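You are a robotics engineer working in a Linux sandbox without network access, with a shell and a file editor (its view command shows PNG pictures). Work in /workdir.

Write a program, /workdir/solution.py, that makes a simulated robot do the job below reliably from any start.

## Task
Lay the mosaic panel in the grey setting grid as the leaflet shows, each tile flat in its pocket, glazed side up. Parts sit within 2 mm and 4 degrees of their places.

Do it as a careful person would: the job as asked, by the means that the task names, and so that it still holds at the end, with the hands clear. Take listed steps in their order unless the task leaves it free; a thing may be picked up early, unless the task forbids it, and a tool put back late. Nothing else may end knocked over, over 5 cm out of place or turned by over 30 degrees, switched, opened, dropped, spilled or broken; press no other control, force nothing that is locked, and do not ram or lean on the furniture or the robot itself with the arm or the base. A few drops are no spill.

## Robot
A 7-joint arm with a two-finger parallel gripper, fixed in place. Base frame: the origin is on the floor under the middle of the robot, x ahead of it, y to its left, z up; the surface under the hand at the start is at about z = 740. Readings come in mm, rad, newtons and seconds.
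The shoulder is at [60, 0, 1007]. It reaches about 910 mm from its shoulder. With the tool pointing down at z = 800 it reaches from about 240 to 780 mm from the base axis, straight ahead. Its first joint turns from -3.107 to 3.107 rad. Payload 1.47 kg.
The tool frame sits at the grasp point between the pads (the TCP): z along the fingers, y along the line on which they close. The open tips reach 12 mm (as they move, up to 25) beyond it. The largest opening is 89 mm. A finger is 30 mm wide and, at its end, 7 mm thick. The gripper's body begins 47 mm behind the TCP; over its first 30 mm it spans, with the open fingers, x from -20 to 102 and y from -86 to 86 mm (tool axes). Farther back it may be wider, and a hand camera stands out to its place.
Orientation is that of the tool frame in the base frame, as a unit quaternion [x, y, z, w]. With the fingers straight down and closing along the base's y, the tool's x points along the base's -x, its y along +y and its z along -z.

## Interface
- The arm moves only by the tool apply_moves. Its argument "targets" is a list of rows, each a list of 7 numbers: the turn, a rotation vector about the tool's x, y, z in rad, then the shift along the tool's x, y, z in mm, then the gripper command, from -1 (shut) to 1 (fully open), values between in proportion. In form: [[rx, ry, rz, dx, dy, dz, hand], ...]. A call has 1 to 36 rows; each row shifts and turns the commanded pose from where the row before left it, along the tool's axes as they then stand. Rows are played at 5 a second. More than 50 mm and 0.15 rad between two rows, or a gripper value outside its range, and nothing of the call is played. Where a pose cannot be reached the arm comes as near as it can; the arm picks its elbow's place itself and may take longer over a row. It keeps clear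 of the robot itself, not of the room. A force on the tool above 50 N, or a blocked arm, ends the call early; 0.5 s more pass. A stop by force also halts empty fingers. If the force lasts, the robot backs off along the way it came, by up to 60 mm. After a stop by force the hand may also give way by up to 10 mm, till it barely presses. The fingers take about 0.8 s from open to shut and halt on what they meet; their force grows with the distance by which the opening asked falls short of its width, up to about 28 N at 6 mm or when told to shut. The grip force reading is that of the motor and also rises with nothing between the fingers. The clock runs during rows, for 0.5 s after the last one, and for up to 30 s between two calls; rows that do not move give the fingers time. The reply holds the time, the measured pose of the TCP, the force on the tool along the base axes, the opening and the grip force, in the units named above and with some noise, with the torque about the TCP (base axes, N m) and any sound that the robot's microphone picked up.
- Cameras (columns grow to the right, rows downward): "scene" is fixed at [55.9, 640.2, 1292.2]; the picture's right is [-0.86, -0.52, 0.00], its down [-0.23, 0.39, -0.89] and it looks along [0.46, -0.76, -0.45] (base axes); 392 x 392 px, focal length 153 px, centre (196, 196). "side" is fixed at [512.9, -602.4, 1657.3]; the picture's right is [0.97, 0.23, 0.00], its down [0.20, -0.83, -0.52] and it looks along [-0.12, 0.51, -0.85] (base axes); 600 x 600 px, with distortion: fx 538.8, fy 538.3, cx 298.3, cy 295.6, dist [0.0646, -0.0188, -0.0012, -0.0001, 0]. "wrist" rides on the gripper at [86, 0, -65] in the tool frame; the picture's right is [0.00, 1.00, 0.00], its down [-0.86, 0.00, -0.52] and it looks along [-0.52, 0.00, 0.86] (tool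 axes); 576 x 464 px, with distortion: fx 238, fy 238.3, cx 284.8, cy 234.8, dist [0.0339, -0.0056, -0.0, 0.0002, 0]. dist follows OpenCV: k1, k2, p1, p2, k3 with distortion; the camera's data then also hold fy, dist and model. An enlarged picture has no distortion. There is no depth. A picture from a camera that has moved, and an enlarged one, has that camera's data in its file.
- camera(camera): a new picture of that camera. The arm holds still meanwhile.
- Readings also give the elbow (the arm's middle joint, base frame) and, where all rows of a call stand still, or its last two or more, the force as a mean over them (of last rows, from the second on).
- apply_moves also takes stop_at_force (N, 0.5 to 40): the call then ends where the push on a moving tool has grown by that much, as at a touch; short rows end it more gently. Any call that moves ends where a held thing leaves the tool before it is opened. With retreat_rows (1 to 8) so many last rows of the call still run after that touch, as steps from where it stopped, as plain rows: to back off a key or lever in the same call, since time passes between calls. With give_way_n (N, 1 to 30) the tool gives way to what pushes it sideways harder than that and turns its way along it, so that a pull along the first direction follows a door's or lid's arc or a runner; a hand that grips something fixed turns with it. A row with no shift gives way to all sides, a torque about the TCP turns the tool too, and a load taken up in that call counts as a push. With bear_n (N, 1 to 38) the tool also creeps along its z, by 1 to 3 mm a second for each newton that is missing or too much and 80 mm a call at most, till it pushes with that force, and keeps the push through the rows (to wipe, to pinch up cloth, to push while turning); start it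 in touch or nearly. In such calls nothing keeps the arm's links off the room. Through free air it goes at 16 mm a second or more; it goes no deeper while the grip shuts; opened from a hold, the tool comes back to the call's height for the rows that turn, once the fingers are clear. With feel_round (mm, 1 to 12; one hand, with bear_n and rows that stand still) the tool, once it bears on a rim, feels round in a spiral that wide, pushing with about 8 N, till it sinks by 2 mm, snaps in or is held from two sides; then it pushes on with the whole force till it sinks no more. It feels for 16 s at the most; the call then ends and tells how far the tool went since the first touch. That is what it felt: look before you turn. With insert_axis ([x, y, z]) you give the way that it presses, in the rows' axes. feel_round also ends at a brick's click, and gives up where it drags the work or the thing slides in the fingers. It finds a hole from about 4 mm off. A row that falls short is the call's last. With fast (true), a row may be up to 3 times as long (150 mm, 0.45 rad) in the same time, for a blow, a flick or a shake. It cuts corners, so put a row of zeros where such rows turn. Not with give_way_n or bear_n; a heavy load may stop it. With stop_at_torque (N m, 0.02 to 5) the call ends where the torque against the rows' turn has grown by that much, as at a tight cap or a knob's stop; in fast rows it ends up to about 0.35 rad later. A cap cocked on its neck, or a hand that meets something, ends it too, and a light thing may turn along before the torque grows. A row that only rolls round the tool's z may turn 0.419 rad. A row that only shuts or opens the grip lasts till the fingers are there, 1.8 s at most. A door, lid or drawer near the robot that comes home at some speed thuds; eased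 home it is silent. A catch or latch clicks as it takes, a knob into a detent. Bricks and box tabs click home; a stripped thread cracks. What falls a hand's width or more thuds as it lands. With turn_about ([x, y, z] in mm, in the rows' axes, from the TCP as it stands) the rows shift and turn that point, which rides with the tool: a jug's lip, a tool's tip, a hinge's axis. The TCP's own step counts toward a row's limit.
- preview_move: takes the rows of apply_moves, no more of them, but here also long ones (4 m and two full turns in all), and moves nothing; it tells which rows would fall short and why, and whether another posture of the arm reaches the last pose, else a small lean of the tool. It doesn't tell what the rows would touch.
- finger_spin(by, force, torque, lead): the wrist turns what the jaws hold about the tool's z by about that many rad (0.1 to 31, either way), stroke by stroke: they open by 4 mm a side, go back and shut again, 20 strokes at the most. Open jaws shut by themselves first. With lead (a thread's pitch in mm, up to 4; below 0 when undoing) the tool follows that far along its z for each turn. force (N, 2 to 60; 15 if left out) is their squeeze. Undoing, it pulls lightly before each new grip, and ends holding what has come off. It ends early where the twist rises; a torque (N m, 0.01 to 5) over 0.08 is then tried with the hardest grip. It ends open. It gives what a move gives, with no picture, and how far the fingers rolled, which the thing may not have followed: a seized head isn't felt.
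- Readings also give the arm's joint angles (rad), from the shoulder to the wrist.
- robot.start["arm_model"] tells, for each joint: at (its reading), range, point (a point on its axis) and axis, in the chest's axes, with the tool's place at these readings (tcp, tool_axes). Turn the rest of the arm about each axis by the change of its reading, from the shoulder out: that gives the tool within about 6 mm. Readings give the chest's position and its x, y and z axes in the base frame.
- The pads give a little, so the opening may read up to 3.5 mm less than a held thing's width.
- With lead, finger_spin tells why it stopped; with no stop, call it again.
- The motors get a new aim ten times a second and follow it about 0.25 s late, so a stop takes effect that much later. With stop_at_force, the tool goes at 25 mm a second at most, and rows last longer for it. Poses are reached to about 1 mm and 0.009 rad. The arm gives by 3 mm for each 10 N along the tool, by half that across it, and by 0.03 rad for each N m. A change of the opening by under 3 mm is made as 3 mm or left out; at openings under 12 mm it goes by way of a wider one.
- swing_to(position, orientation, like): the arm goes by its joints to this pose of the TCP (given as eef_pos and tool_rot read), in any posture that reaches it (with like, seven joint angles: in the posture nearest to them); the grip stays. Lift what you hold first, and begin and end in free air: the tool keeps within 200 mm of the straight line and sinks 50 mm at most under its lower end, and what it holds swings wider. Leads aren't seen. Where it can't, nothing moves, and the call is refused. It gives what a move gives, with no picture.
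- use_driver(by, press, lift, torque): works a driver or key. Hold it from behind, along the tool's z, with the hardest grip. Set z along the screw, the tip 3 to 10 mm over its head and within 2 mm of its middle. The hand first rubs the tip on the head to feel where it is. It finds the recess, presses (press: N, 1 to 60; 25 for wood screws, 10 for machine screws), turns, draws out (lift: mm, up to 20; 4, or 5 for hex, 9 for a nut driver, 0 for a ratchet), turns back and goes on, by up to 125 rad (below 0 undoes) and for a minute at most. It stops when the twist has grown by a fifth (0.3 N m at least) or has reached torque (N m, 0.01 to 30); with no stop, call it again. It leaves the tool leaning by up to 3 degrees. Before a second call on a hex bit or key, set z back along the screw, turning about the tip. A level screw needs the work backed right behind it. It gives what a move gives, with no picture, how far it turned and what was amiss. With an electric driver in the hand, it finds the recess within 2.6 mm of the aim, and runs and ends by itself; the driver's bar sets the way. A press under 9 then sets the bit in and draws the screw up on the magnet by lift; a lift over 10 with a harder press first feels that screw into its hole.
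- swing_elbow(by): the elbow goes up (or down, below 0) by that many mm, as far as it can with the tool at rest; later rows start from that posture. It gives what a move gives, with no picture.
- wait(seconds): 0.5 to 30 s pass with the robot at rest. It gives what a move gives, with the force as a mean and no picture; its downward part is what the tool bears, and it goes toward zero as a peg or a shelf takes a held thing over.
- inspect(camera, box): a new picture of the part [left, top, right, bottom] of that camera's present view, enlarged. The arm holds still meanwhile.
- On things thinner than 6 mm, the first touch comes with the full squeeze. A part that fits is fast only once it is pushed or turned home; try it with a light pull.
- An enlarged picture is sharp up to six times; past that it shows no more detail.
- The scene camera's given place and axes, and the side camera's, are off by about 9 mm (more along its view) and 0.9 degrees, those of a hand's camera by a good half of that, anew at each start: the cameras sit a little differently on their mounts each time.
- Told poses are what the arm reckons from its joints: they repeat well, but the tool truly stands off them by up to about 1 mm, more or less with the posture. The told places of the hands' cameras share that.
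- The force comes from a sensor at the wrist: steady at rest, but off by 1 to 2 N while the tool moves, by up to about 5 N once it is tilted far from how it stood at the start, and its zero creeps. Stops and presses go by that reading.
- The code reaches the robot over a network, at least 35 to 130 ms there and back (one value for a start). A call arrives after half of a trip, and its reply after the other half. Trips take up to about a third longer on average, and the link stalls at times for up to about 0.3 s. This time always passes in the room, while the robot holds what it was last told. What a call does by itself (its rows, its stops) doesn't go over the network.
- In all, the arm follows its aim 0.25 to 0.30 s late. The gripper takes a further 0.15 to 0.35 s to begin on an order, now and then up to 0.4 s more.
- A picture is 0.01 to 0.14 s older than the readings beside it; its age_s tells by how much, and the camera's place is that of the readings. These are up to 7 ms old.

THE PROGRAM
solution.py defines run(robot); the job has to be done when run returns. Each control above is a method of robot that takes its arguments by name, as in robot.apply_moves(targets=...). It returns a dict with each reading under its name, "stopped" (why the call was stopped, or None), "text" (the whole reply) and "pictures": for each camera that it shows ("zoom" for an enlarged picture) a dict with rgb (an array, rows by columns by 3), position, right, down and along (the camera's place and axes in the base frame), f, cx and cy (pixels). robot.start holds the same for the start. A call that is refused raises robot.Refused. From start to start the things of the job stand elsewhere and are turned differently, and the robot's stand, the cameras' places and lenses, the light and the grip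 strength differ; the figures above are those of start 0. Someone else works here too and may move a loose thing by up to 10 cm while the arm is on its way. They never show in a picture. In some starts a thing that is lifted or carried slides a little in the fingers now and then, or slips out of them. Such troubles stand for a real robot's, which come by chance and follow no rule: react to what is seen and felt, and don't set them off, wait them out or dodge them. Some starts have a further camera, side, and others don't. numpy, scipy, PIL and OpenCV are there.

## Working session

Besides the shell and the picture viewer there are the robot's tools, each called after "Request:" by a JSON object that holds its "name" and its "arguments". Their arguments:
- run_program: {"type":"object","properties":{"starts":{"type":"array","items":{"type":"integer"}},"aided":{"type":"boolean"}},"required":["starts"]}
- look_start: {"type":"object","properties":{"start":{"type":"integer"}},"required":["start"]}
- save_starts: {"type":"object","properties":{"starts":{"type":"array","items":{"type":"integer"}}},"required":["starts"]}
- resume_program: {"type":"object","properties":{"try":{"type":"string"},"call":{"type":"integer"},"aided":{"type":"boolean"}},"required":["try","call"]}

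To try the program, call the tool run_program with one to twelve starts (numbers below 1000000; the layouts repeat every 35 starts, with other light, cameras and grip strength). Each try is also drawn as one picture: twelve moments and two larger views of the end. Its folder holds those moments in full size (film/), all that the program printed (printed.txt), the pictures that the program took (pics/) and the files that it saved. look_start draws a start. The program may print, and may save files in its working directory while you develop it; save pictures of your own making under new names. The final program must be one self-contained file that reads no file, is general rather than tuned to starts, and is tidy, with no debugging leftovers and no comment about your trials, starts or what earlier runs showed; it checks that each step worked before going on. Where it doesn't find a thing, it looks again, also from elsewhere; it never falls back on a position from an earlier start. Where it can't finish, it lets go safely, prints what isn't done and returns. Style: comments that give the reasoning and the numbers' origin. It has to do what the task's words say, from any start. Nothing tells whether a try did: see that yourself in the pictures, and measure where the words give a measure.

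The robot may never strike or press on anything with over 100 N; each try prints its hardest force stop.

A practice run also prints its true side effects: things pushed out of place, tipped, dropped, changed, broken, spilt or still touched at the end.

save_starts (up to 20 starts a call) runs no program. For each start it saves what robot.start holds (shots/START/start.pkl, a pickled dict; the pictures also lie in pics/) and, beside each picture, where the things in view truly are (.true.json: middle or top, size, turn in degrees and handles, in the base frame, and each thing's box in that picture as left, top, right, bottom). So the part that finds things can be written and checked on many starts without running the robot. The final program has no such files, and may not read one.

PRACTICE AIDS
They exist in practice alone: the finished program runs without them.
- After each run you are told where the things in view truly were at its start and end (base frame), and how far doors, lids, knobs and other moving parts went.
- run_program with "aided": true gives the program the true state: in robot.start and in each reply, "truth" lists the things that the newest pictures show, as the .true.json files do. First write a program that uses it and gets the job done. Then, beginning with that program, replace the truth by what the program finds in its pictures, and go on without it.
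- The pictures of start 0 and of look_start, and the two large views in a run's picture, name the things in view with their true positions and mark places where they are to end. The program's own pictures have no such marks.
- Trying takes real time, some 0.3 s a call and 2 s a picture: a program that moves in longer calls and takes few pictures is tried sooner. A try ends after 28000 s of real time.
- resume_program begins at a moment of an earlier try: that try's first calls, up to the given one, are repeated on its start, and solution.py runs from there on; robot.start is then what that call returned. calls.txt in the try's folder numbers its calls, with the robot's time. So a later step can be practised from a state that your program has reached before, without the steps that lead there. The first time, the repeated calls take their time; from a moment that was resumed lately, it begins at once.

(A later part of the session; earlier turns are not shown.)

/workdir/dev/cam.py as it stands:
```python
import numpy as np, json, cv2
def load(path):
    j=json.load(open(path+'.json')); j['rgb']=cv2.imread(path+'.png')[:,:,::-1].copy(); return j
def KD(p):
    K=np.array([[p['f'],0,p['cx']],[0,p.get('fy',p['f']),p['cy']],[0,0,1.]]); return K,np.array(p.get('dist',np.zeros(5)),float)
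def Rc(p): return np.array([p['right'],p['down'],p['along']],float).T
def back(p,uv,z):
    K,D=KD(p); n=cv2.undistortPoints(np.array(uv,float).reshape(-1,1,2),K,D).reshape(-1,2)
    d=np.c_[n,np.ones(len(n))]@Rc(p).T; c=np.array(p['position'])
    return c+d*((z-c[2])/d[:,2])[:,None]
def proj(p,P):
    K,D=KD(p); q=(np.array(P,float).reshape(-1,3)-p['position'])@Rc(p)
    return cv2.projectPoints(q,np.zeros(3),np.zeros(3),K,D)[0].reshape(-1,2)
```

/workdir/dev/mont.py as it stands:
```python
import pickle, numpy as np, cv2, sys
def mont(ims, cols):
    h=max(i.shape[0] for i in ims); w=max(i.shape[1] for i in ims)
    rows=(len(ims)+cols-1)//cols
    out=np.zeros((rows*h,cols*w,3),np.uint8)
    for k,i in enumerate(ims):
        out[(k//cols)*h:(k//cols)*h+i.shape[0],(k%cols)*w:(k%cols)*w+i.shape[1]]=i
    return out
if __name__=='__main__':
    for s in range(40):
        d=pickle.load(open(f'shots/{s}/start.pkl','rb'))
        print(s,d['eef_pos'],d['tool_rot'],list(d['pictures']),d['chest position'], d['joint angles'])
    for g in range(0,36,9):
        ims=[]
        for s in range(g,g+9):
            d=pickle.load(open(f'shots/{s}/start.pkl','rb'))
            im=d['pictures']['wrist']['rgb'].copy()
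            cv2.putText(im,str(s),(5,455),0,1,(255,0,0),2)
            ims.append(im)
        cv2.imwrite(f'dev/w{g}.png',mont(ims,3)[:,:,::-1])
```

Request:
{"name": "run_program", "arguments": {"starts": [7]}}

```text
start 7: the program ran to its end; ended at 90 s after 67 calls; force stops 0; side effects: none; picture: runs/005_start7/film.png
truly, at the start (base frame, mm): green border strip middle [528.0, -164.0, 746.0], turned -87.0 degrees; white half tile middle [541.0, -369.0, 746.0], turned 124.0 degrees; green border strip middle [525.0, 190.0, 746.0], turned 113.0 degrees; yellow half tile middle [421.0, -445.0, 746.0], turned -16.0 degrees; white square tile middle [704.0, 294.0, 746.0], turned 127.0 degrees; grey half tile middle [276.0, -275.0, 746.0], turned 98.0 degrees; blue half tile middle [271.0, 193.0, 746.0], turned 26.0 degrees; grey half tile middle [408.0, -335.0, 746.0], turned 21.0 degrees; blue square tile middle [479.0, -272.0, 746.0], turned -88.0 degrees; yellow square tile middle [618.0, -332.0, 746.0], turned 119.0 degrees; yellow square tile middle [551.0, -16.0, 746.0], turned 164.0 degrees; blue square tile middle [403.0, 208.0, 746.0], turned -62.0 degrees; grey half tile middle [282.0, 249.0, 746.0], turned 5.0 degrees; blue half tile middle [249.0, 67.0, 746.0], turned -97.0 degrees; grey half tile middle [585.0, 381.0, 746.0], turned 44.0 degrees; white square tile middle [362.0, -220.0, 746.0], turned 91.0 degrees
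truly, at the end (base frame, mm): green border strip middle [528.0, -164.0, 746.0], turned -87.0 degrees; white half tile middle [541.0, -369.0, 746.0], turned 124.0 degrees; green border strip middle [525.0, 190.0, 746.0], turned 113.0 degrees; yellow half tile middle [421.0, -445.0, 746.0], turned -16.0 degrees; white square tile middle [704.0, 294.0, 746.0], turned 127.0 degrees; grey half tile middle [276.0, -275.0, 746.0], turned 98.0 degrees; blue half tile middle [271.0, 193.0, 746.0], turned 26.0 degrees; grey half tile middle [408.0, -335.0, 746.0], turned 21.0 degrees; blue square tile middle [479.0, -272.0, 746.0], turned -88.0 degrees; yellow square tile middle [618.0, -332.0, 746.0], turned 119.0 degrees; yellow square tile middle [551.0, -16.0, 746.0], turned 164.0 degrees; blue square tile middle [403.0, 208.0, 746.0], turned -62.0 degrees; grey half tile middle [282.0, 249.0, 746.0], turned 5.0 degrees; blue half tile middle [249.0, 67.0, 746.0], turned -97.0 degrees; grey half tile middle [585.0, 381.0, 746.0], turned 44.0 degrees; white square tile middle [362.0, -220.0, 746.0], turned 91.0 degrees
table -1 stopped in row 14: the force on the tool changed by as much as was asked; the commanded pose now lies on the row's line, as far along as the tool got [560.1, 90.1, 764.4] [-0.3, 0.2, 0.2] [560.2, 90.1, 764.4] [-0.2, 0.3, 0.2] 0.0
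table -0.45 stopped in row 12: the force on the tool changed by as much as was asked; the commanded pose now lies on the row's line, as far along as the tool got [560.3, 90.0, 765.4] [-0.1, 0.0, 0.6] [560.3, 89.9, 765.4] [0.1, 0.0, 0.4] 23.9
table 0.1 stopped in row 14: the force on the tool changed by as much as was asked; the commanded pose now lies on the row's line, as far along as the tool got [560.4, 89.9, 763.1] [0.3, 0.0, 0.4] [560.4, 89.9, 763.1] [0.1, 0.1, 0.2] 48.7
table 0.3 stopped in row 15: the force on the tool changed by as much as was asked; the commanded pose now lies on the row's line, as far along as the tool got [559.5, 90.2, 761.4] [-0.2, -0.3, 0.8] [559.5, 90.2, 761.4] [-0.1, -0.5, 0.7] 58.0
table 1 stopped in row 24: the force on the tool changed by as much as was asked; the commanded pose now lies on the row's line, as far along as the tool got [580.5, 89.1, 752.3] [0.6, 0.3, 0.1] [580.4, 89.0, 752.3] [0.5, 0.4, 0.3] 88.8
floor -1 stopped in row 16: the force on the tool changed by as much as was asked; the commanded pose now lies on the row's line, as far along as the tool got [419.6, 26.9, 776.2] [0.0, 0.3, 0.1] [419.6, 26.9, 776.2] [0.2, 0.2, -0.1] 0.0
wall -1 stopped in row 12: the force on the tool changed by as much as was asked; the commanded pose now lies on the row's line, as far along as the tool got [420.4, -0.1, 780.6] [0.4, 0.0, 0.3] [420.5, -0.1, 780.6] [0.2, 0.0, 0.2] 0.0
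rim -1 stopped in row 16: the force on the tool changed by as much as was asked; the commanded pose now lies on the row's line, as far along as the tool got [420.0, 140.0, 776.3] [0.3, 0.0, 0.1] [420.0, 140.0, 776.4] [0.3, 0.0, 0.1] 0.0
```

```bash
cd /workdir; cat > dev/show.py <<'E'
import sys; sys.path.insert(0,'dev')
from mont import *
import glob
# usage: show.py dir cols first last
d=sys.argv[1]; cols=int(sys.argv[2]); 
fs=sorted(glob.glob(d+'/pics/*.png'))
fs=[f for f in fs if not f.split('/')[-1].startswith('000')]
if len(sys.argv)>3:
    sel=sys.argv[3]
    fs=fs[slice(*[int(x) if x else None for x in sel.split(':')])] if ':' in sel else [f for f in fs if int(f.split('/')[-1].split('_')[0]) in map(int,sel.split(','))]
ims=[]
for f in fs:
    i=cv2.imread(f); cv2.putText(i,f.split('/')[-1][:-4],(5,20),0,0.6,(0,0,255),2); ims.append(i)
m=mont(ims,cols)
if len(sys.argv)>4: m=cv2.resize(m,None,fx=float(sys.argv[4]),fy=float(sys.argv[4]),interpolation=cv2.INTER_AREA)
cv2.imwrite('dev/a.png',m)
E
python3 dev/show.py runs/005_start7 3
```

```text
(no output)
```

View /workdir/dev/a.png

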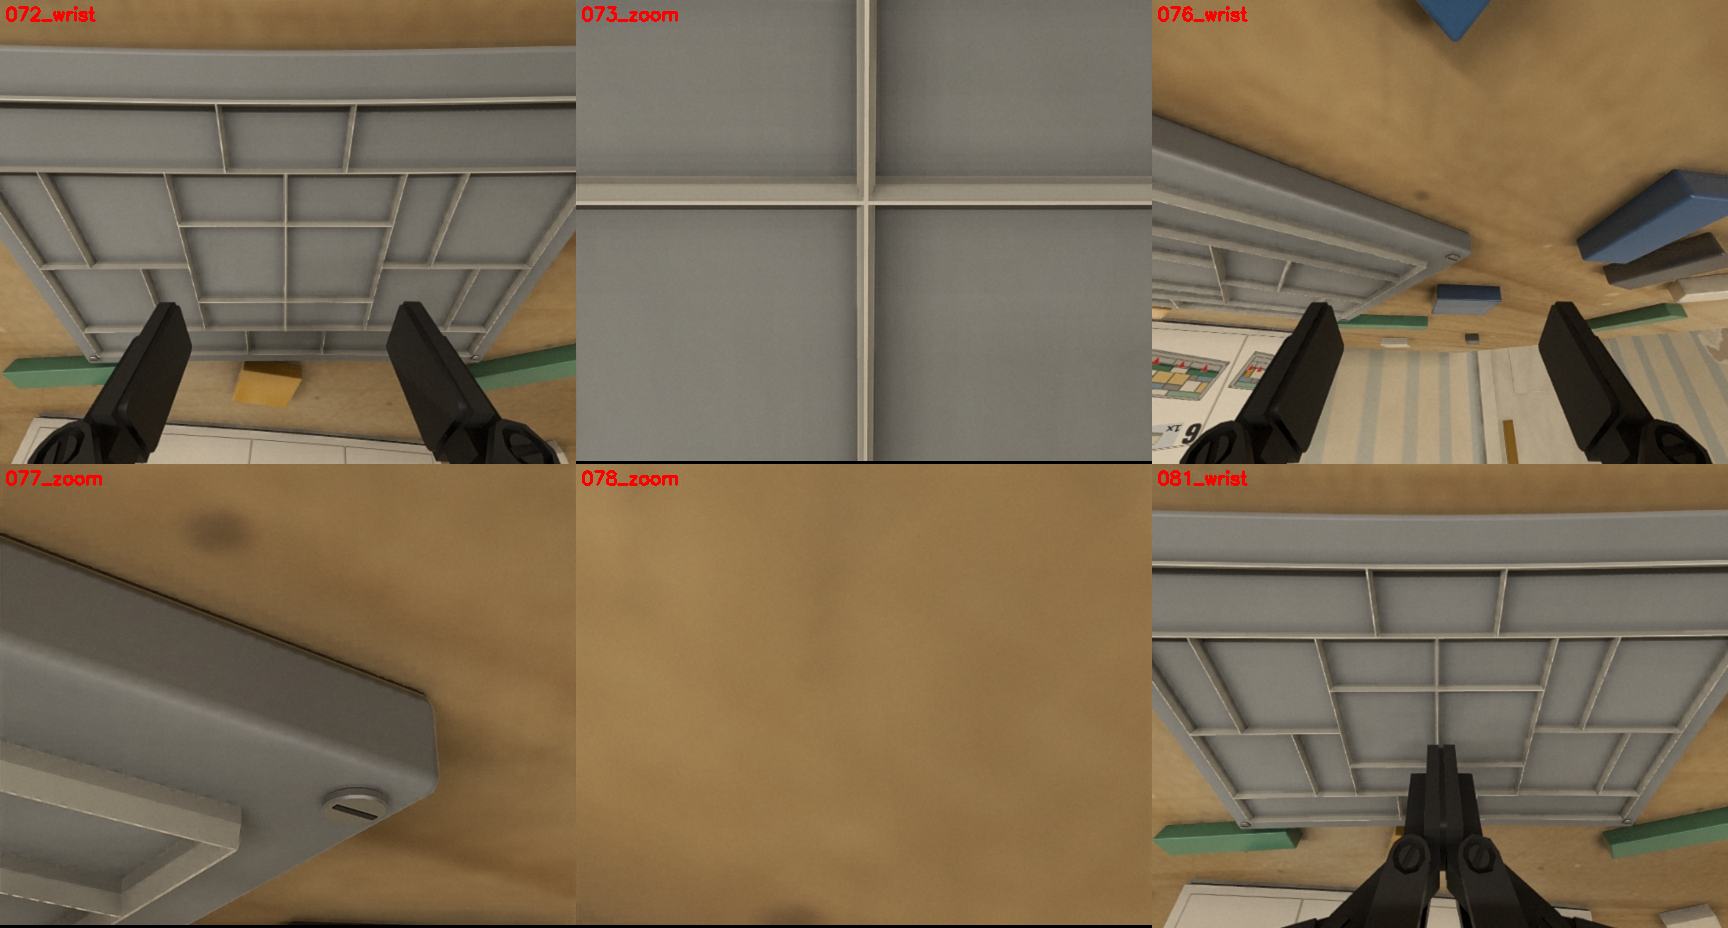

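```bash
cd /workdir; cat > dev/col.py <<'E'
import sys; sys.path.insert(0,'dev')
from cam import *
import collections
D=collections.defaultdict(list)
for s in range(40):
    p=load(f'shots/{s}/pics/000_wrist'); th=json.load(open(f'shots/{s}/pics/000_wrist.true.json'))['things']
    im=p['rgb'].astype(np.float32)
    for t in th:
        if 'box' not in t: continue
        c=np.array(t['centre'])+[0,0,6]
        u=proj(p,c)[0]
        if not(8<u[0]<568 and 8<u[1]<260): continue
        col=np.median(im[int(u[1])-1:int(u[1])+2,int(u[0])-1:int(u[0])+2].reshape(-1,3),0)
        ring=proj(p,[c+[65*np.cos(a),65*np.sin(a),-12] for a in np.arange(0,6.28,.2)]).astype(int)
        ring=ring[(ring[:,0]>=0)&(ring[:,0]<576)&(ring[:,1]>=0)&(ring[:,1]<464)]
        w=np.median(im[ring[:,1],ring[:,0]],0)
        f=lambda c:np.array([np.log((c[0]+8)/(c[1]+8)),np.log((c[2]+8)/(c[1]+8)),np.log(c[1]+8)])
        D[t['name'].split()[0]].append(np.r_[f(col)-f(w),col]); D['wood'].append(np.r_[f(w),w])
np.set_printoptions(precision=2,suppress=True,linewidth=150)
for k,v in D.items():
    print(k,len(v)); print(np.percentile(v,[0,5,50,95,100],axis=0))
E
python3 dev/col.py; python3 - <<'E'
import cv2
a=cv2.imread('/workdir/dev/w18.png'); b=cv2.imread('/workdir/dev/w27.png')
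import numpy as np
cv2.imwrite('/workdir/dev/a.png',cv2.resize(np.hstack([a,b]),None,fx=.55,fy=.55,interpolation=cv2.INTER_AREA))
E
```

```text
white 58
[[ -0.18   0.02   0.23 173.   141.    94.  ]
 [ -0.16   0.2    0.36 177.4  163.55 139.7 ]
 [ -0.14   0.27   0.4  218.   202.   174.5 ]
 [ -0.09   0.29   0.45 255.   241.15 212.3 ]
 [  0.     0.31   0.51 255.   245.   219.  ]]
wood 293
[[  0.02  -0.48   4.66 117.    98.    59.  ]
 [  0.14  -0.44   4.74 133.5  106.5   67.8 ]
 [  0.21  -0.38   4.91 157.   128.    86.  ]
 [  0.25  -0.27   5.09 193.3  154.5  104.7 ]
 [  0.28  -0.1    5.21 216.   175.5  125.  ]]
green 28
[[ -0.66  -0.15  -0.09  67.   101.    73.  ]
 [ -0.63  -0.01  -0.07  67.7  101.7   73.35]
 [ -0.57   0.08  -0.04  79.   118.    88.5 ]
 [ -0.48   0.14   0.02  89.65 135.   100.  ]
 [ -0.43   0.14   0.03  94.   137.   100.  ]]
blue 75
[[ -0.61   0.46  -0.46  48.    70.    87.  ]
 [ -0.59   0.51  -0.41  52.    75.    95.7 ]
 [ -0.51   0.64  -0.34  63.    88.   115.  ]
 [ -0.39   0.68  -0.24  77.3  105.   140.6 ]
 [ -0.26   0.69  -0.2   86.   110.   144.  ]]
grey 76
[[ -0.2    0.05  -0.66  64.    60.    55.  ]
 [ -0.18   0.13  -0.54  69.75  64.    58.5 ]
 [ -0.15   0.31  -0.46  83.    77.    71.5 ]
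 [ -0.08   0.36  -0.32 103.75  97.25  86.  ]
 [ -0.01   0.4   -0.02 190.   149.    99.  ]]
yellow 56
[[  0.07  -0.73  -1.06  60.    41.    17.  ]
 [  0.07  -0.71   0.05 169.5  120.75  36.75]
 [  0.1   -0.6    0.08 194.   142.5   48.5 ]
 [  0.15  -0.46   0.12 234.   167.    60.75]
 [  0.22  -0.25   0.29 243.   177.    66.  ]]
```

View /workdir/dev/a.png

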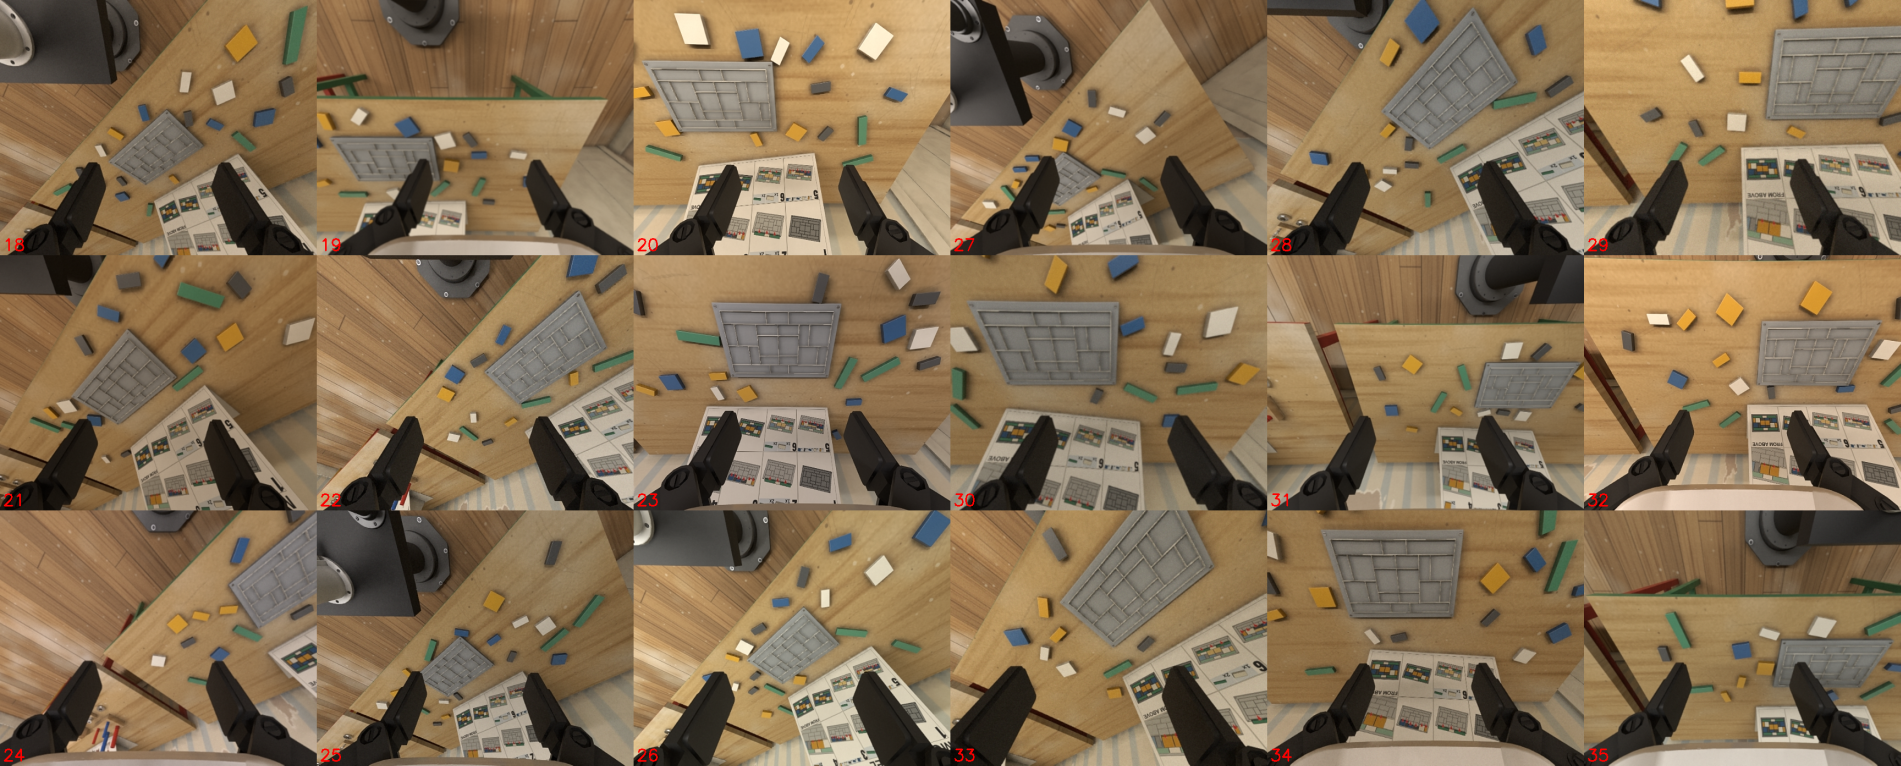

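```bash
cd /workdir; cat > dev/core.py <<'E'
import math
import cv2
import numpy as np
from scipy.spatial.transform import Rotation

TABLE_Z=740.; THICK=12.; FLOOR_Z=752.; RIB_H=4.5; PITCH=26.
PLATE=(286.,182.)
SHOULDER=np.array([60.,0.,1007.])
def wrap(a,period=2*math.pi): return (a+period/2)%period-period/2
def rotz(a):
    c,s=math.cos(a),math.sin(a); return np.array([[c,-s,0],[s,c,0],[0,0,1.]])
def rotv(v): return Rotation.from_rotvec(v).as_matrix()
def heading(a): return np.array([math.cos(a),math.sin(a),0.])
def azimuth(p): return math.atan2(p[1]-SHOULDER[1],p[0]-SHOULDER[0])
def reach(p): return math.hypot(p[1]-SHOULDER[1],p[0]-SHOULDER[0])
def tool_axes(yaw,lean=0.):
    return rotz(yaw)@rotv([0,-lean,0])@np.diag([1.,-1,-1])
def yaw_lean(R):
    yaw=math.atan2(R[0,1],-R[1,1])
    return yaw, math.atan2(R[2,0],-R[2,2])

class View:
    def __init__(s,pic,mount=None):
        s.pic=pic; s.rgb=np.asarray(pic['rgb'])
        s.K=np.array([[pic['f'],0,pic['cx']],[0,pic.get('fy',pic['f']),pic['cy']],[0,0,1.]])
        s.D=np.array(pic.get('dist',np.zeros(5)),float)
        s.R0=Rotation.from_matrix(np.array([pic['right'],pic['down'],pic['along']],float).T).as_matrix()
        s.p0=np.array(pic['position'],float)
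        s.set_mount(np.zeros(6) if mount is None else mount)
    def set_mount(s,m):
        s.p=s.p0+s.R0@m[:3]; s.R=s.R0@rotv(m[3:6])
    def project(s,P):
        q=(np.asarray(P,float)-s.p)@s.R
        z=np.maximum(q[...,2],1e-3); x=q[...,0]/z; y=q[...,1]/z
        r2=np.minimum(x*x+y*y,4.); k1,k2,p1,p2,k3=s.D
        g=1+r2*(k1+r2*(k2+r2*k3))
        u=x*g+2*p1*x*y+p2*(r2+2*x*x); v=y*g+p1*(r2+2*y*y)+2*p2*x*y
        return np.stack([s.K[0,0]*u+s.K[0,2],s.K[1,1]*v+s.K[1,2]],-1)
    def on_plane(s,uv,z):
        n=cv2.undistortPoints(np.array(uv,float).reshape(-1,1,2),s.K,s.D).reshape(-1,2)
        d=np.c_[n,np.ones(len(n))]@s.R.T
        return s.p+d*((z-s.p[2])/d[:,2])[:,None]
    def inside(s,uv,m=2):
        h,w=s.rgb.shape[:2]
        return (uv[...,0]>m)&(uv[...,0]<w-1-m)&(uv[...,1]>m)&(uv[...,1]<h-1-m)

def sample(img,uv):
    sh=uv.shape[:-1]; f=np.clip(uv,-1e4,1e4).reshape(-1,2).astype(np.float32); n=len(f); w=1024
    pad=np.zeros(((n+w-1)//w*w,2),np.float32); pad[:n]=f; pad=pad.reshape(-1,w,2)
    out=cv2.remap(img,pad,None,cv2.INTER_LINEAR,borderMode=cv2.BORDER_REPLICATE)
    return out.reshape(-1,*img.shape[2:])[:n].reshape(*sh,*img.shape[2:])
def log_colour(rgb):
    l=np.log(rgb.astype(np.float32)+8)
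    return np.stack([l[...,0]-l[...,1],l[...,2]-l[...,1],l[...,1]],-1)
def wood_colour(c):
    c=c.reshape(-1,3)
    m=(c[:,0]>.08)&(c[:,0]<.34)&(c[:,1]>-.6)&(c[:,1]<-.22)&(c[:,2]>4.4)
    return np.median(c[m],0) if m.sum()>200 else None
def plan_points(centre,yaw,half,step,z):
    u=np.arange(-half[0],half[0]+1e-6,step); v=np.arange(-half[1],half[1]+1e-6,step)
    U,V=np.meshgrid(u,v)
    return np.stack([U,V,np.zeros_like(U)],-1)@rotz(yaw).T+[centre[0],centre[1],z]

def find_plate(view):
    P=plan_points(view.p,0,(700,700),2.5,FLOOR_Z); uv=view.project(P); ok=view.inside(uv)
    c=sample(log_colour(cv2.GaussianBlur(view.rgb,(0,0),1.)),uv)
    wood=wood_colour(c[ok])
    if wood is None: return None
    d=c-wood
    m=(ok&(abs(d[...,0]+.2)<.13)&(abs(d[...,1]-.36)<.15)&(abs(d[...,2]-.03)<.27)).astype(np.uint8)
    m=cv2.morphologyEx(m,cv2.MORPH_CLOSE,np.ones((3,3),np.uint8))
    m=cv2.morphologyEx(m,cv2.MORPH_OPEN,cv2.getStructuringElement(cv2.MORPH_ELLIPSE,(13,13)))
    for k in cv2.findContours(m,cv2.RETR_EXTERNAL,cv2.CHAIN_APPROX_SIMPLE)[0]:
        (x,y),(w,h),a=cv2.minAreaRect(k)
        if w<h: w,h,a=h,w,a+90
        if abs(w*2.5-PLATE[0])<25 and abs(h*2.5-PLATE[1])<25 and cv2.contourArea(k)>.85*w*h:
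            c=P[0,0]+[x*2.5,y*2.5,0]
            out=azimuth(c)
            return c,out+wrap(math.radians(a)+math.pi/2-out,math.pi)
    return None

class Arm:
    def __init__(s,robot):
        s.robot=robot; s.grip=1.; s.note(robot.start)
    def note(s,r):
        s.last=r; s.p=np.array(r['eef_pos'],float); s.R=Rotation.from_quat(r['tool_rot']).as_matrix()
        s.q=np.array(r['joint angles'],float); return r
    def rows(s,way,step=40.,turn=.14):
        p,R=s.p,s.R; yaw,lean=yaw_lean(R); rows=[]
        yaw=azimuth(p)+wrap(yaw-azimuth(p)+s.q[6])-s.q[6]
        for p1,yaw1,lean1 in way:
            p1=np.array(p1,float); yaw1=azimuth(p1)+wrap(yaw1-azimuth(p1))
            n=int(max(1,math.ceil(np.linalg.norm(p1-p)/step),math.ceil(math.hypot(yaw1-yaw,lean1-lean)/turn)))
            for k in range(1,n+1):
                Rn=tool_axes(yaw+(yaw1-yaw)*k/n,lean+(lean1-lean)*k/n)
                rows.append([*Rotation.from_matrix(R.T@Rn).as_rotvec(),*(R.T@(p1-p)/n),s.grip]); R=Rn
            p,yaw,lean=p1,yaw1,lean1
        return [[float(v) for v in r] for r in rows]
    def go(s,p,yaw,lean=0.,step=40.,**kw):
        rows=s.rows([(p,yaw,lean)],step)
        for i in range(0,len(rows),36):
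            r=s.note(s.robot.apply_moves(targets=rows[i:i+36],**kw))
        return r
    def swing(s,p,yaw,lean):
        a=azimuth(p)
        return s.note(s.robot.swing_to(position=[float(v) for v in p],orientation=[float(v) for v in Rotation.from_matrix(tool_axes(yaw,lean)).as_quat()],like=[a,-.2,0,1.7,0,1.3,float(wrap(a-yaw))]))
    def set_width(s,w):
        s.grip=float(np.clip(w/44.4-1,-1,1))
        return s.note(s.robot.apply_moves(targets=[[0,0,0,0,0,0,s.grip]]))
    def look(s,mount=None,box=None):
        if box is None: return View(s.robot.camera(camera='wrist')['pictures']['wrist'],mount)
        return View(s.robot.inspect(camera='wrist',box=box)['pictures']['zoom'],mount)
E
cat dev/core.py > solution.py; cat >> solution.py <<'E'
def run(robot):
    import time; t0=time.time()
    a=Arm(robot)
    def rep(n,p,yaw,lean):
        e=Rotation.from_matrix(a.R@tool_axes(yaw,lean).T).as_rotvec()
        print(n,a.last['t'],(a.p-p).round(1),e.round(4),a.q,a.last['stopped'])
    a.go([*a.p[:2],1130],yaw_lean(a.R)[0])
    az=azimuth(a.p)/2
    p=SHOULDER+heading(az)*480+[0,0,130]
    a.swing(p,az,.35); rep('swing',p,az,.35)
    v=a.look(); g=find_plate(v); print(g)
    if g is None: return
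    c,out=g; side=heading(out+math.pi/2)
    for k in (-1,0,1):
        p=c+side*k*300+heading(out)*20; p[2]=1060
        a.go(p,out,.35); rep('survey',p,out,.35); a.look()
    for yaw,dz,dv in ((0,100,-20),(1.57,100,-20),(-1.57,100,-20),(-1.57,50,30),(1.57,50,-40)):
        p=c+[0,0,dz]+heading(out)*dv
        a.go(p,out+yaw); rep('cal',p,out+yaw,0)
        a.go(p,out+yaw); rep('cal2',p,out+yaw,0)
        a.look(); a.look(box=[170,90,400,275])
    print(time.time()-t0)
E
```

```text
(no output)
```

Request:
{"name": "run_program", "arguments": {"starts": [0,16,27,23]}}

```text
start 0: the program ran to its end; ended at 35 s after 29 calls; force stops 0; side effects: none; picture: runs/006_start0/film.png
truly, at the start (base frame, mm): green border strip middle [573.0, -402.0, 746.0], turned -84.0 degrees; white half tile middle [352.0, -181.0, 746.0], turned -108.0 degrees; green border strip middle [321.0, 109.0, 746.0], turned 123.0 degrees; yellow half tile middle [613.0, -310.0, 746.0], turned -162.0 degrees; white square tile middle [369.0, 215.0, 746.0], turned 77.0 degrees; grey half tile middle [417.0, -473.0, 746.0], turned 0.0 degrees; blue half tile middle [380.0, 309.0, 746.0], turned 93.0 degrees; grey half tile middle [590.0, -41.0, 746.0], turned -35.0 degrees; blue square tile middle [407.0, -253.0, 746.0], turned 10.0 degrees; yellow square tile middle [475.0, -180.0, 746.0], turned -94.0 degrees; yellow square tile middle [620.0, 376.0, 746.0], turned 104.0 degrees; blue square tile middle [616.0, 65.0, 746.0], turned -49.0 degrees; grey half tile middle [493.0, 284.0, 746.0], turned -34.0 degrees; blue half tile middle [471.0, 212.0, 746.0], turned 81.0 degrees; grey half tile middle [472.0, 449.0, 746.0], turned -77.0 degrees; white square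 tile middle [334.0, -52.0, 746.0], turned -102.0 degrees
truly, at the end (base frame, mm): green border strip middle [573.0, -402.0, 746.0], turned -84.0 degrees; white half tile middle [352.0, -181.0, 746.0], turned -108.0 degrees; green border strip middle [321.0, 109.0, 746.0], turned 123.0 degrees; yellow half tile middle [613.0, -310.0, 746.0], turned -162.0 degrees; white square tile middle [369.0, 215.0, 746.0], turned 77.0 degrees; grey half tile middle [417.0, -473.0, 746.0], turned 0.0 degrees; blue half tile middle [380.0, 309.0, 746.0], turned 93.0 degrees; grey half tile middle [590.0, -41.0, 746.0], turned -35.0 degrees; blue square tile middle [407.0, -253.0, 746.0], turned 10.0 degrees; yellow square tile middle [475.0, -180.0, 746.0], turned -94.0 degrees; yellow square tile middle [620.0, 376.0, 746.0], turned 104.0 degrees; blue square tile middle [616.0, 65.0, 746.0], turned -49.0 degrees; grey half tile middle [493.0, 284.0, 746.0], turned -34.0 degrees; blue half tile middle [471.0, 212.0, 746.0], turned 81.0 degrees; grey half tile middle [472.0, 449.0, 746.0], turned -77.0 degrees; white square tile middle [334.0, -52.0, 746.0], turned -102.0 degrees
swing 4.8 [ 0.2  0.4 -0.5] [0.002  0.0037 0.0004] [ 0.134 -0.258  0.002  1.941  0.002  1.112 -0.002] None
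(array([467.  ,   1.45, 752.  ]), 7.979727989493313e-17)
survey 7.5 [-0.4 -1.2  1. ] [-0.0003 -0.0017  0.002 ] [-0.108 -0.087 -0.565  1.948  0.206  1.    -0.77 ] None
survey 10.5 [ 1.2 -0.6  0.3] [-0.0023 -0.002   0.0016] [ 0.021 -0.443 -0.014  2.32  -0.014  0.913  0.012] None
survey 12.7 [ 1.9  1.1 -0.6] [-0.0036 -0.002  -0.0027] [ 0.157 -0.068  0.525  1.937 -0.225  1.002  0.785] None
cal 16.1 [-1.3  1.1 -1.2] [0.006 0.004 0.002] [-0.061 -0.089  0.065  2.51   0.017  0.726 -0.01 ] None
cal2 16.8 [ 0.2  0.6 -0.3] [-0.002 -0.002 -0.008] [-0.061 -0.091  0.068  2.508  0.005  0.723  0.009] None
cal 19.9 [0.3 0.  0.3] [ 0.0014 -0.0042  0.0079] [ 0.026 -0.093 -0.023  2.508  0.     0.723 -1.574] None
cal2 20.6 [ 0.  -0.3  0.2] [-0.0028  0.0057 -0.002 ] [ 0.024 -0.089 -0.021  2.503 -0.007  0.733 -1.557] None
cal 25.9 [-0.1 -0.5  0.3] [-0.0014 -0.0042 -0.0022] [-0.134 -0.094  0.138  2.51   0.017  0.723  1.564] None
cal2 26.7 [-0.4  0.1 -0.3] [ 0.0057  0.0028 -0.0008] [-0.133 -0.091  0.136  2.506  0.026  0.728  1.553] None
cal 27.9 [-0.1  0.6 -0.8] [-0.0014 -0.0014 -0.0008] [-0.127  0.176  0.131  2.365 -0.042  0.6    1.607] None
cal2 28.7 [ 0.5 -0.6  0.4] [-0.0014 -0.0042 -0.0008] [-0.129  0.173  0.129  2.363 -0.042  0.602  1.604] None
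cal 33.9 [-0.4 -0.6  0.8] [-0.0014  0.0014  0.0008] [-0.265 -0.024  0.269  2.615  0.009  0.552 -1.574] None
cal2 34.7 [0.7 0.4 0. ] [-0.0014  0.0014 -0.002 ] [-0.264 -0.017  0.271  2.611  0.005  0.548 -1.567] None
53.56208658218384

start 16: the program ran to its end; ended at 35 s after 29 calls; force stops 0; side effects: none; picture: runs/006_start16/film.png
truly, at the start (base frame, mm): green border strip middle [474.0, -214.0, 746.0], turned 6.0 degrees; white half tile middle [514.0, -409.0, 746.0], turned 96.0 degrees; green border strip middle [704.0, 213.0, 746.0], turned -89.0 degrees; yellow half tile middle [475.0, -288.0, 746.0], turned -38.0 degrees; white square tile middle [523.0, 173.0, 746.0], turned -35.0 degrees; grey half tile middle [452.0, -367.0, 746.0], turned -99.0 degrees; blue half tile middle [442.0, 192.0, 746.0], turned 12.0 degrees; grey half tile middle [580.0, -222.0, 746.0], turned 3.0 degrees; blue square tile middle [555.0, -334.0, 746.0], turned -109.0 degrees; yellow square tile middle [841.0, -360.0, 746.0], turned -156.0 degrees; yellow square tile middle [632.0, 370.0, 746.0], turned 139.0 degrees; blue square tile middle [766.0, 432.0, 746.0], turned 86.0 degrees; grey half tile middle [816.0, 340.0, 746.0], turned 107.0 degrees; blue half tile middle [717.0, 72.0, 746.0], turned 73.0 degrees; grey half tile middle [435.0, 94.0, 746.0], turned 126.0 degrees; white square tile middle [597.0, -483.0, 746.0], turned -72.0 degrees
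truly, at the end (base frame, mm): green border strip middle [474.0, -214.0, 746.0], turned 6.0 degrees; white half tile middle [514.0, -409.0, 746.0], turned 96.0 degrees; green border strip middle [704.0, 213.0, 746.0], turned -89.0 degrees; yellow half tile middle [475.0, -288.0, 746.0], turned -38.0 degrees; white square tile middle [523.0, 173.0, 746.0], turned -35.0 degrees; grey half tile middle [452.0, -367.0, 746.0], turned -99.0 degrees; blue half tile middle [442.0, 192.0, 746.0], turned 12.0 degrees; grey half tile middle [580.0, -222.0, 746.0], turned 3.0 degrees; blue square tile middle [555.0, -334.0, 746.0], turned -109.0 degrees; yellow square tile middle [841.0, -360.0, 746.0], turned -156.0 degrees; yellow square tile middle [632.0, 370.0, 746.0], turned 139.0 degrees; blue square tile middle [766.0, 432.0, 746.0], turned 86.0 degrees; grey half tile middle [816.0, 340.0, 746.0], turned 107.0 degrees; blue half tile middle [717.0, 72.0, 746.0], turned 73.0 degrees; grey half tile middle [435.0, 94.0, 746.0], turned 126.0 degrees; white square tile middle [597.0, -483.0, 746.0], turned -72.0 degrees
swing 4.6 [ 0.1 -0.3  0. ] [ 0.     -0.     -0.0018] [-0.077 -0.262  0.007  1.943  0.003  1.11  -0.003] None
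(array([565.47232666, -42.51884155, 752.        ]), -0.01063786381626712)
survey 7.2 [ 1.   0.2 -0.3] [ 0.0057 -0.0017  0.0015] [-0.375  0.298 -0.328  1.508  0.353  1.096 -0.789] None
survey 9.5 [-1.3  1.  -0.6] [-0.0097  0.0004 -0.0033] [-0.021 -0.108 -0.061  2.011  0.01   0.888 -0.077] None
survey 11.8 [-0.6  0.1  1.1] [ 0.0024  0.0003 -0.0031] [ 0.262  0.134  0.269  1.717 -0.248  1.004  0.639] None
cal 14.6 [ 1.7  0.  -0.9] [0.002  0.002  0.0086] [-0.098  0.216  0.01   2.128  0.     0.799 -0.086] None
cal2 15.4 [ 0.4 -0.1  0.3] [0.     0.     0.0006] [-9.600e-02  2.090e-01  9.000e-03  2.135e+00 -2.000e-03  7.980e-01
 -7.500e-02] None
cal 18.7 [ 0.2 -0.5  0. ] [-0.0028  0.     -0.0027] [-0.25   0.213  0.166  2.135 -0.051  0.798 -1.607] None
cal2 19.5 [-0.7  0.5  0.1] [ 0.      0.     -0.0027] [-0.248  0.209  0.166  2.138 -0.049  0.796 -1.607] None
cal 25.0 [-0.4  0.6  0.3] [ 0.0028 -0.0057 -0.0015] [ 0.066  0.208 -0.159  2.142  0.051  0.791  1.457] None
cal2 25.8 [ 0.3  0.4 -0.4] [-0.0042  0.0014  0.0028] [ 0.068  0.213 -0.159  2.133  0.042  0.801  1.463] None
cal 27.2 [-0.4 -0.3 -0.4] [0.0043 0.0071 0.0014] [ 0.049  0.45  -0.14   1.951  0.093  0.754  1.435] None
cal2 28.1 [0.  0.3 0.1] [ 0.0042 -0.0071  0.0014] [ 0.051  0.443 -0.14   1.965  0.094  0.733  1.433] None
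cal 33.6 [0.  0.1 0. ] [-0.0042  0.0014 -0.0041] [-0.436  0.272  0.347  2.243 -0.159  0.649 -1.529] None
cal2 34.4 [-0.3  0.2 -0.1] [-0.0042  0.0014 -0.0041] [-0.436  0.271  0.347  2.244 -0.159  0.649 -1.529] None
54.01206111907959

start 27: the program ran to its end; ended at 33 s after 29 calls; force stops 0; side effects: none; picture: runs/006_start27/film.png
truly, at the start (base frame, mm): green border strip middle [662.0, 223.0, 746.0], turned 95.0 degrees; white half tile middle [763.0, 105.0, 746.0], turned -152.0 degrees; green border strip middle [451.0, 667.0, 746.0], turned 47.0 degrees; yellow half tile middle [442.0, 101.0, 746.0], turned 148.0 degrees; white square tile middle [196.0, 615.0, 746.0], turned 135.0 degrees; grey half tile middle [648.0, 97.0, 746.0], turned -58.0 degrees; blue half tile middle [355.0, 146.0, 746.0], turned -87.0 degrees; grey half tile middle [803.0, 226.0, 746.0], turned 75.0 degrees; blue square tile middle [598.0, 155.0, 746.0], turned -127.0 degrees; yellow square tile middle [827.0, 161.0, 746.0], turned 43.0 degrees; yellow square tile middle [234.0, 324.0, 746.0], turned 162.0 degrees; blue square tile middle [170.0, 372.0, 746.0], turned 56.0 degrees; grey half tile middle [135.0, 657.0, 746.0], turned 148.0 degrees; blue half tile middle [299.0, 209.0, 746.0], turned -89.0 degrees; grey half tile middle [71.0, 443.0, 746.0], turned 0.0 degrees; white square tile middle [585.0, -66.0, 746.0], turned 175.0 degrees
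truly, at the end (base frame, mm): green border strip middle [662.0, 223.0, 746.0], turned 95.0 degrees; white half tile middle [763.0, 105.0, 746.0], turned -152.0 degrees; green border strip middle [451.0, 667.0, 746.0], turned 47.0 degrees; yellow half tile middle [442.0, 101.0, 746.0], turned 148.0 degrees; white square tile middle [196.0, 615.0, 746.0], turned 135.0 degrees; grey half tile middle [648.0, 97.0, 746.0], turned -58.0 degrees; blue half tile middle [355.0, 146.0, 746.0], turned -87.0 degrees; grey half tile middle [803.0, 226.0, 746.0], turned 75.0 degrees; blue square tile middle [598.0, 155.0, 746.0], turned -127.0 degrees; yellow square tile middle [827.0, 161.0, 746.0], turned 43.0 degrees; yellow square tile middle [234.0, 324.0, 746.0], turned 162.0 degrees; blue square tile middle [170.0, 372.0, 746.0], turned 56.0 degrees; grey half tile middle [135.0, 657.0, 746.0], turned 148.0 degrees; blue half tile middle [299.0, 209.0, 746.0], turned -89.0 degrees; grey half tile middle [71.0, 443.0, 746.0], turned 0.0 degrees; white square tile middle [585.0, -66.0, 746.0], turned 175.0 degrees
swing 3.8 [ 0.1 -0.2  0.2] [0.0045 0.0023 0.0014] [ 0.789 -0.262  0.012  1.944  0.01   1.108 -0.009] None
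(array([433.325     , 293.07503815, 752.        ]), 0.7853981633974481)
survey 6.8 [ 0.2 -0.9  1.1] [-0.007  -0.001  -0.0028] [ 0.428  0.243 -0.4    1.58   0.36   1.096 -0.859] None
survey 9.1 [-0.7  0.1  0.6] [-0.     -0.0024 -0.0021] [ 0.709 -0.213 -0.049  2.115  0.04   0.894 -0.145] None
survey 11.3 [-0.6 -1.2  1.1] [-0.0008 -0.0006 -0.0019] [ 0.902 -0.009  0.403  1.883 -0.204  0.97   0.613] None
cal 14.0 [ 1.5  2.2 -1.4] [0.0063 0.0004 0.0076] [ 0.585  0.122  0.077  2.258 -0.005  0.757 -0.127] None
cal2 14.8 [-0.3 -0.4 -0.2] [-0.0037 -0.0015 -0.004 ] [ 0.588  0.115  0.075  2.262 -0.016  0.766 -0.108] None
cal 17.9 [-0.4 -0.5 -0.2] [0.0023 0.0055 0.0022] [ 0.469  0.117  0.19   2.262 -0.024  0.768 -1.682] None
cal2 18.7 [-0.5  0.8 -0.2] [ 0.0029 -0.0034  0.0022] [ 0.473  0.115  0.19   2.265 -0.031  0.759 -1.672] None
cal 24.1 [ 0.2 -0.   0.1] [0.0008 0.0018 0.0006] [ 0.745  0.115 -0.087  2.262  0.016  0.766  1.433] None
cal2 24.9 [0.1 0.1 0.1] [ 0.0008  0.0018 -0.0013] [ 0.745  0.115 -0.087  2.262  0.016  0.766  1.433] None
cal 26.2 [-0.3  0.3 -0.6] [-0.0063  0.0004 -0.0013] [ 0.745  0.358 -0.072  2.093  0.031  0.696  1.44 ] None
cal2 27.0 [-0.3  0.   0.7] [ 0.0018 -0.0008 -0.0013] [ 0.74   0.353 -0.07   2.101  0.04   0.688  1.431] None
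cal 32.3 [-0.2 -0.2  0.1] [ 0.0029 -0.0034  0.0022] [ 0.255  0.18   0.394  2.372 -0.12   0.602 -1.614] None
cal2 33.1 [1.1 0.  0.5] [-0.0071 -0.0014  0.0022] [ 0.26   0.185  0.391  2.363 -0.133  0.613 -1.604] None
52.533777952194214

start 23: the program ran to its end; ended at 38 s after 29 calls; force stops 0; side effects: none; picture: runs/006_start23/film.png
truly, at the start (base frame, mm): green border strip middle [448.0, -301.0, 746.0], turned 82.0 degrees; white half tile middle [619.0, -302.0, 746.0], turned -167.0 degrees; green border strip middle [548.0, 95.0, 746.0], turned 165.0 degrees; yellow half tile middle [608.0, -518.0, 746.0], turned -117.0 degrees; white square tile middle [448.0, 265.0, 746.0], turned -82.0 degrees; grey half tile middle [373.0, -415.0, 746.0], turned 161.0 degrees; blue half tile middle [655.0, 147.0, 746.0], turned -86.0 degrees; grey half tile middle [344.0, -6.0, 746.0], turned -12.0 degrees; blue square tile middle [579.0, -428.0, 746.0], turned -175.0 degrees; yellow square tile middle [622.0, -209.0, 746.0], turned -65.0 degrees; yellow square tile middle [449.0, 422.0, 746.0], turned -151.0 degrees; blue square tile middle [427.0, 186.0, 746.0], turned 25.0 degrees; grey half tile middle [365.0, 226.0, 746.0], turned -86.0 degrees; blue half tile middle [823.0, 121.0, 746.0], turned 30.0 degrees; grey half tile middle [516.0, 318.0, 746.0], turned 113.0 degrees; white square tile middle [361.0, -550.0, 746.0], turned -3.0 degrees
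truly, at the end (base frame, mm): green border strip middle [448.0, -301.0, 746.0], turned 82.0 degrees; white half tile middle [619.0, -302.0, 746.0], turned -167.0 degrees; green border strip middle [548.0, 95.0, 746.0], turned 165.0 degrees; yellow half tile middle [608.0, -518.0, 746.0], turned -117.0 degrees; white square tile middle [448.0, 265.0, 746.0], turned -82.0 degrees; grey half tile middle [373.0, -415.0, 746.0], turned 161.0 degrees; blue half tile middle [655.0, 147.0, 746.0], turned -86.0 degrees; grey half tile middle [344.0, -6.0, 746.0], turned -12.0 degrees; blue square tile middle [579.0, -428.0, 746.0], turned -175.0 degrees; yellow square tile middle [622.0, -209.0, 746.0], turned -65.0 degrees; yellow square tile middle [449.0, 422.0, 746.0], turned -151.0 degrees; blue square tile middle [427.0, 186.0, 746.0], turned 25.0 degrees; grey half tile middle [365.0, 226.0, 746.0], turned -86.0 degrees; blue half tile middle [823.0, 121.0, 746.0], turned 30.0 degrees; grey half tile middle [516.0, 318.0, 746.0], turned 113.0 degrees; white square tile middle [361.0, -550.0, 746.0], turned -3.0 degrees
swing 4.8 [ 0.4  0.1 -0.5] [ 0.0012 -0.0001 -0.0017] [-0.094 -0.262  0.009  1.944  0.003  1.108  0.   ] None
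(array([ 465.54992371, -101.95      ,  752.        ]), 3.885780586188048e-16)
survey 7.9 [ 0.4 -0.6  1.2] [-0.0023  0.0023  0.0016] [-0.405  0.197 -0.497  1.635  0.4    1.133 -1.021] None
survey 10.3 [-0.3  0.3  0. ] [-0.002   0.0003 -0.0003] [-0.164 -0.403 -0.094  2.281  0.061  0.923 -0.286] None
survey 12.7 [0.1 1.1 1.2] [ 0.     -0.0017 -0.    ] [-0.019 -0.309  0.466  2.161 -0.017  0.939  0.457] None
cal 16.4 [ 0.5  0.5 -0.1] [0.004 0.    0.002] [-2.270e-01 -5.200e-02 -3.100e-02  2.464e+00  2.000e-03  7.300e-01
 -2.620e-01] None
cal2 18.1 [-0.5 -0.2 -1.2] [0.004 0.    0.002] [-2.270e-01 -5.200e-02 -3.300e-02  2.468e+00  2.000e-03  7.260e-01
 -2.640e-01] None
cal 21.4 [ 0.4 -0.2  0.6] [-0.0028 -0.0028 -0.002 ] [-0.168 -0.056 -0.089  2.464 -0.01   0.73  -1.817] None
cal2 22.3 [-0.5  0.6 -0.2] [-0.0028  0.     -0.0006] [-0.168 -0.058 -0.089  2.47  -0.012  0.73  -1.817] None
cal 27.8 [-1.   0.4 -0.4] [-0.0014 -0.0014 -0.0008] [-2.600e-01 -5.800e-02  2.000e-03  2.471e+00 -2.000e-03  7.260e-01
  1.314e+00] None
cal2 28.7 [0.5 0.1 0.1] [-0.0014 -0.0014  0.002 ] [-2.580e-01 -5.400e-02  2.000e-03  2.466e+00 -2.000e-03  7.280e-01
  1.311e+00] None
cal 30.1 [ 0.1 -0.1 -0.2] [0.0057 0.0057 0.002 ] [-0.241  0.206  0.01   2.318  0.003  0.627  1.332] None
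cal2 31.0 [ 0.1 -0.1 -0.2] [-0.0014 -0.0014 -0.0065] [-0.237  0.201  0.007  2.327 -0.005  0.613  1.351] None
cal 36.6 [ 0.2 -0.3  0.4] [ 0.0028 -0.0028  0.0036] [-4.500e-01  1.600e-02  1.760e-01  2.573e+00  2.000e-03  5.520e-01
 -1.850e+00] None
cal2 37.4 [-0.   0.9 -0.8] [-0.0014  0.0042  0.0022] [-0.447  0.019  0.178  2.569 -0.012  0.555 -1.833] None
54.910452127456665
```

```bash
cd /workdir; cat dev/core.py > solution.py; cat >> solution.py <<'E'
def run(robot):
    import pickle
    a=Arm(robot); L=[]
    a.go([*a.p[:2],1130],yaw_lean(a.R)[0])
    a.swing([480,0,1000],1.57,0)
    a.go([480,20,800],1.57)
    def mv(tag,rows,**kw):
        r=a.note(robot.apply_moves(targets=rows,**kw)); L.append((tag,rows,r['t'],r['eef_pos'],r['tool_rot'],r['joint angles']))
    for i in range(5): mv('zero',[[0,0,0,0,0,0,1]])
    for i in range(3):
        r=robot.wait(seconds=1); L.append(('wait',None,r['t'],r['eef_pos'],r['tool_rot'],r['joint angles']))
    for s in (1,-1):
        for i in range(12): mv('x',[[0,0,0,.25*s,0,0,1]])
    for s in (1,-1):
        for i in range(12): mv('y',[[0,0,0,0,.25*s,0,1]])
    for s in (1,-1):
        for i in range(10): mv('rz',[[0,0,.002*s,0,0,0,1]])
    for s in (1,-1):
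        for i in range(10): mv('z',[[0,0,0,0,0,2*s,1]])
    for i in range(6):
        mv('dn',[[0,0,0,0,0,10,1]]); mv('up',[[0,0,0,0,0,-10,1]])
    for i in range(4):
        mv('dnF',[[0,0,0,0,0,2.5,1]]*4,stop_at_force=4); mv('upF',[[0,0,0,0,0,-2.5,1]]*4,stop_at_force=4)
    pickle.dump(L,open('log.pkl','wb'))
E
```

```text
(no output)
```

Request:
{"name": "run_program", "arguments": {"starts": [0]}}

```text
start 0: the program ran to its end; ended at 101 s after 119 calls; force stops 0; side effects: none; picture: runs/007_start0/film.png
truly, at the start (base frame, mm): green border strip middle [573.0, -402.0, 746.0], turned -84.0 degrees; white half tile middle [352.0, -181.0, 746.0], turned -108.0 degrees; green border strip middle [321.0, 109.0, 746.0], turned 123.0 degrees; yellow half tile middle [613.0, -310.0, 746.0], turned -162.0 degrees; white square tile middle [369.0, 215.0, 746.0], turned 77.0 degrees; grey half tile middle [417.0, -473.0, 746.0], turned 0.0 degrees; blue half tile middle [380.0, 309.0, 746.0], turned 93.0 degrees; grey half tile middle [590.0, -41.0, 746.0], turned -35.0 degrees; blue square tile middle [407.0, -253.0, 746.0], turned 10.0 degrees; yellow square tile middle [475.0, -180.0, 746.0], turned -94.0 degrees; yellow square tile middle [620.0, 376.0, 746.0], turned 104.0 degrees; blue square tile middle [616.0, 65.0, 746.0], turned -49.0 degrees; grey half tile middle [493.0, 284.0, 746.0], turned -34.0 degrees; blue half tile middle [471.0, 212.0, 746.0], turned 81.0 degrees; grey half tile middle [472.0, 449.0, 746.0], turned -77.0 degrees; white square tile middle [334.0, -52.0, 746.0], turned -102.0 degrees
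truly, at the end (base frame, mm): green border strip middle [573.0, -402.0, 746.0], turned -84.0 degrees; white half tile middle [352.0, -181.0, 746.0], turned -108.0 degrees; green border strip middle [321.0, 109.0, 746.0], turned 123.0 degrees; yellow half tile middle [613.0, -310.0, 746.0], turned -162.0 degrees; white square tile middle [369.0, 215.0, 746.0], turned 77.0 degrees; grey half tile middle [417.0, -473.0, 746.0], turned 0.0 degrees; blue half tile middle [380.0, 309.0, 746.0], turned 93.0 degrees; grey half tile middle [590.0, -41.0, 746.0], turned -35.0 degrees; blue square tile middle [407.0, -253.0, 746.0], turned 10.0 degrees; yellow square tile middle [475.0, -180.0, 746.0], turned -94.0 degrees; yellow square tile middle [620.0, 376.0, 746.0], turned 104.0 degrees; blue square tile middle [616.0, 65.0, 746.0], turned -49.0 degrees; grey half tile middle [493.0, 284.0, 746.0], turned -34.0 degrees; blue half tile middle [471.0, 212.0, 746.0], turned 81.0 degrees; grey half tile middle [472.0, 449.0, 746.0], turned -77.0 degrees; white square tile middle [334.0, -52.0, 746.0], turned -102.0 degrees
```

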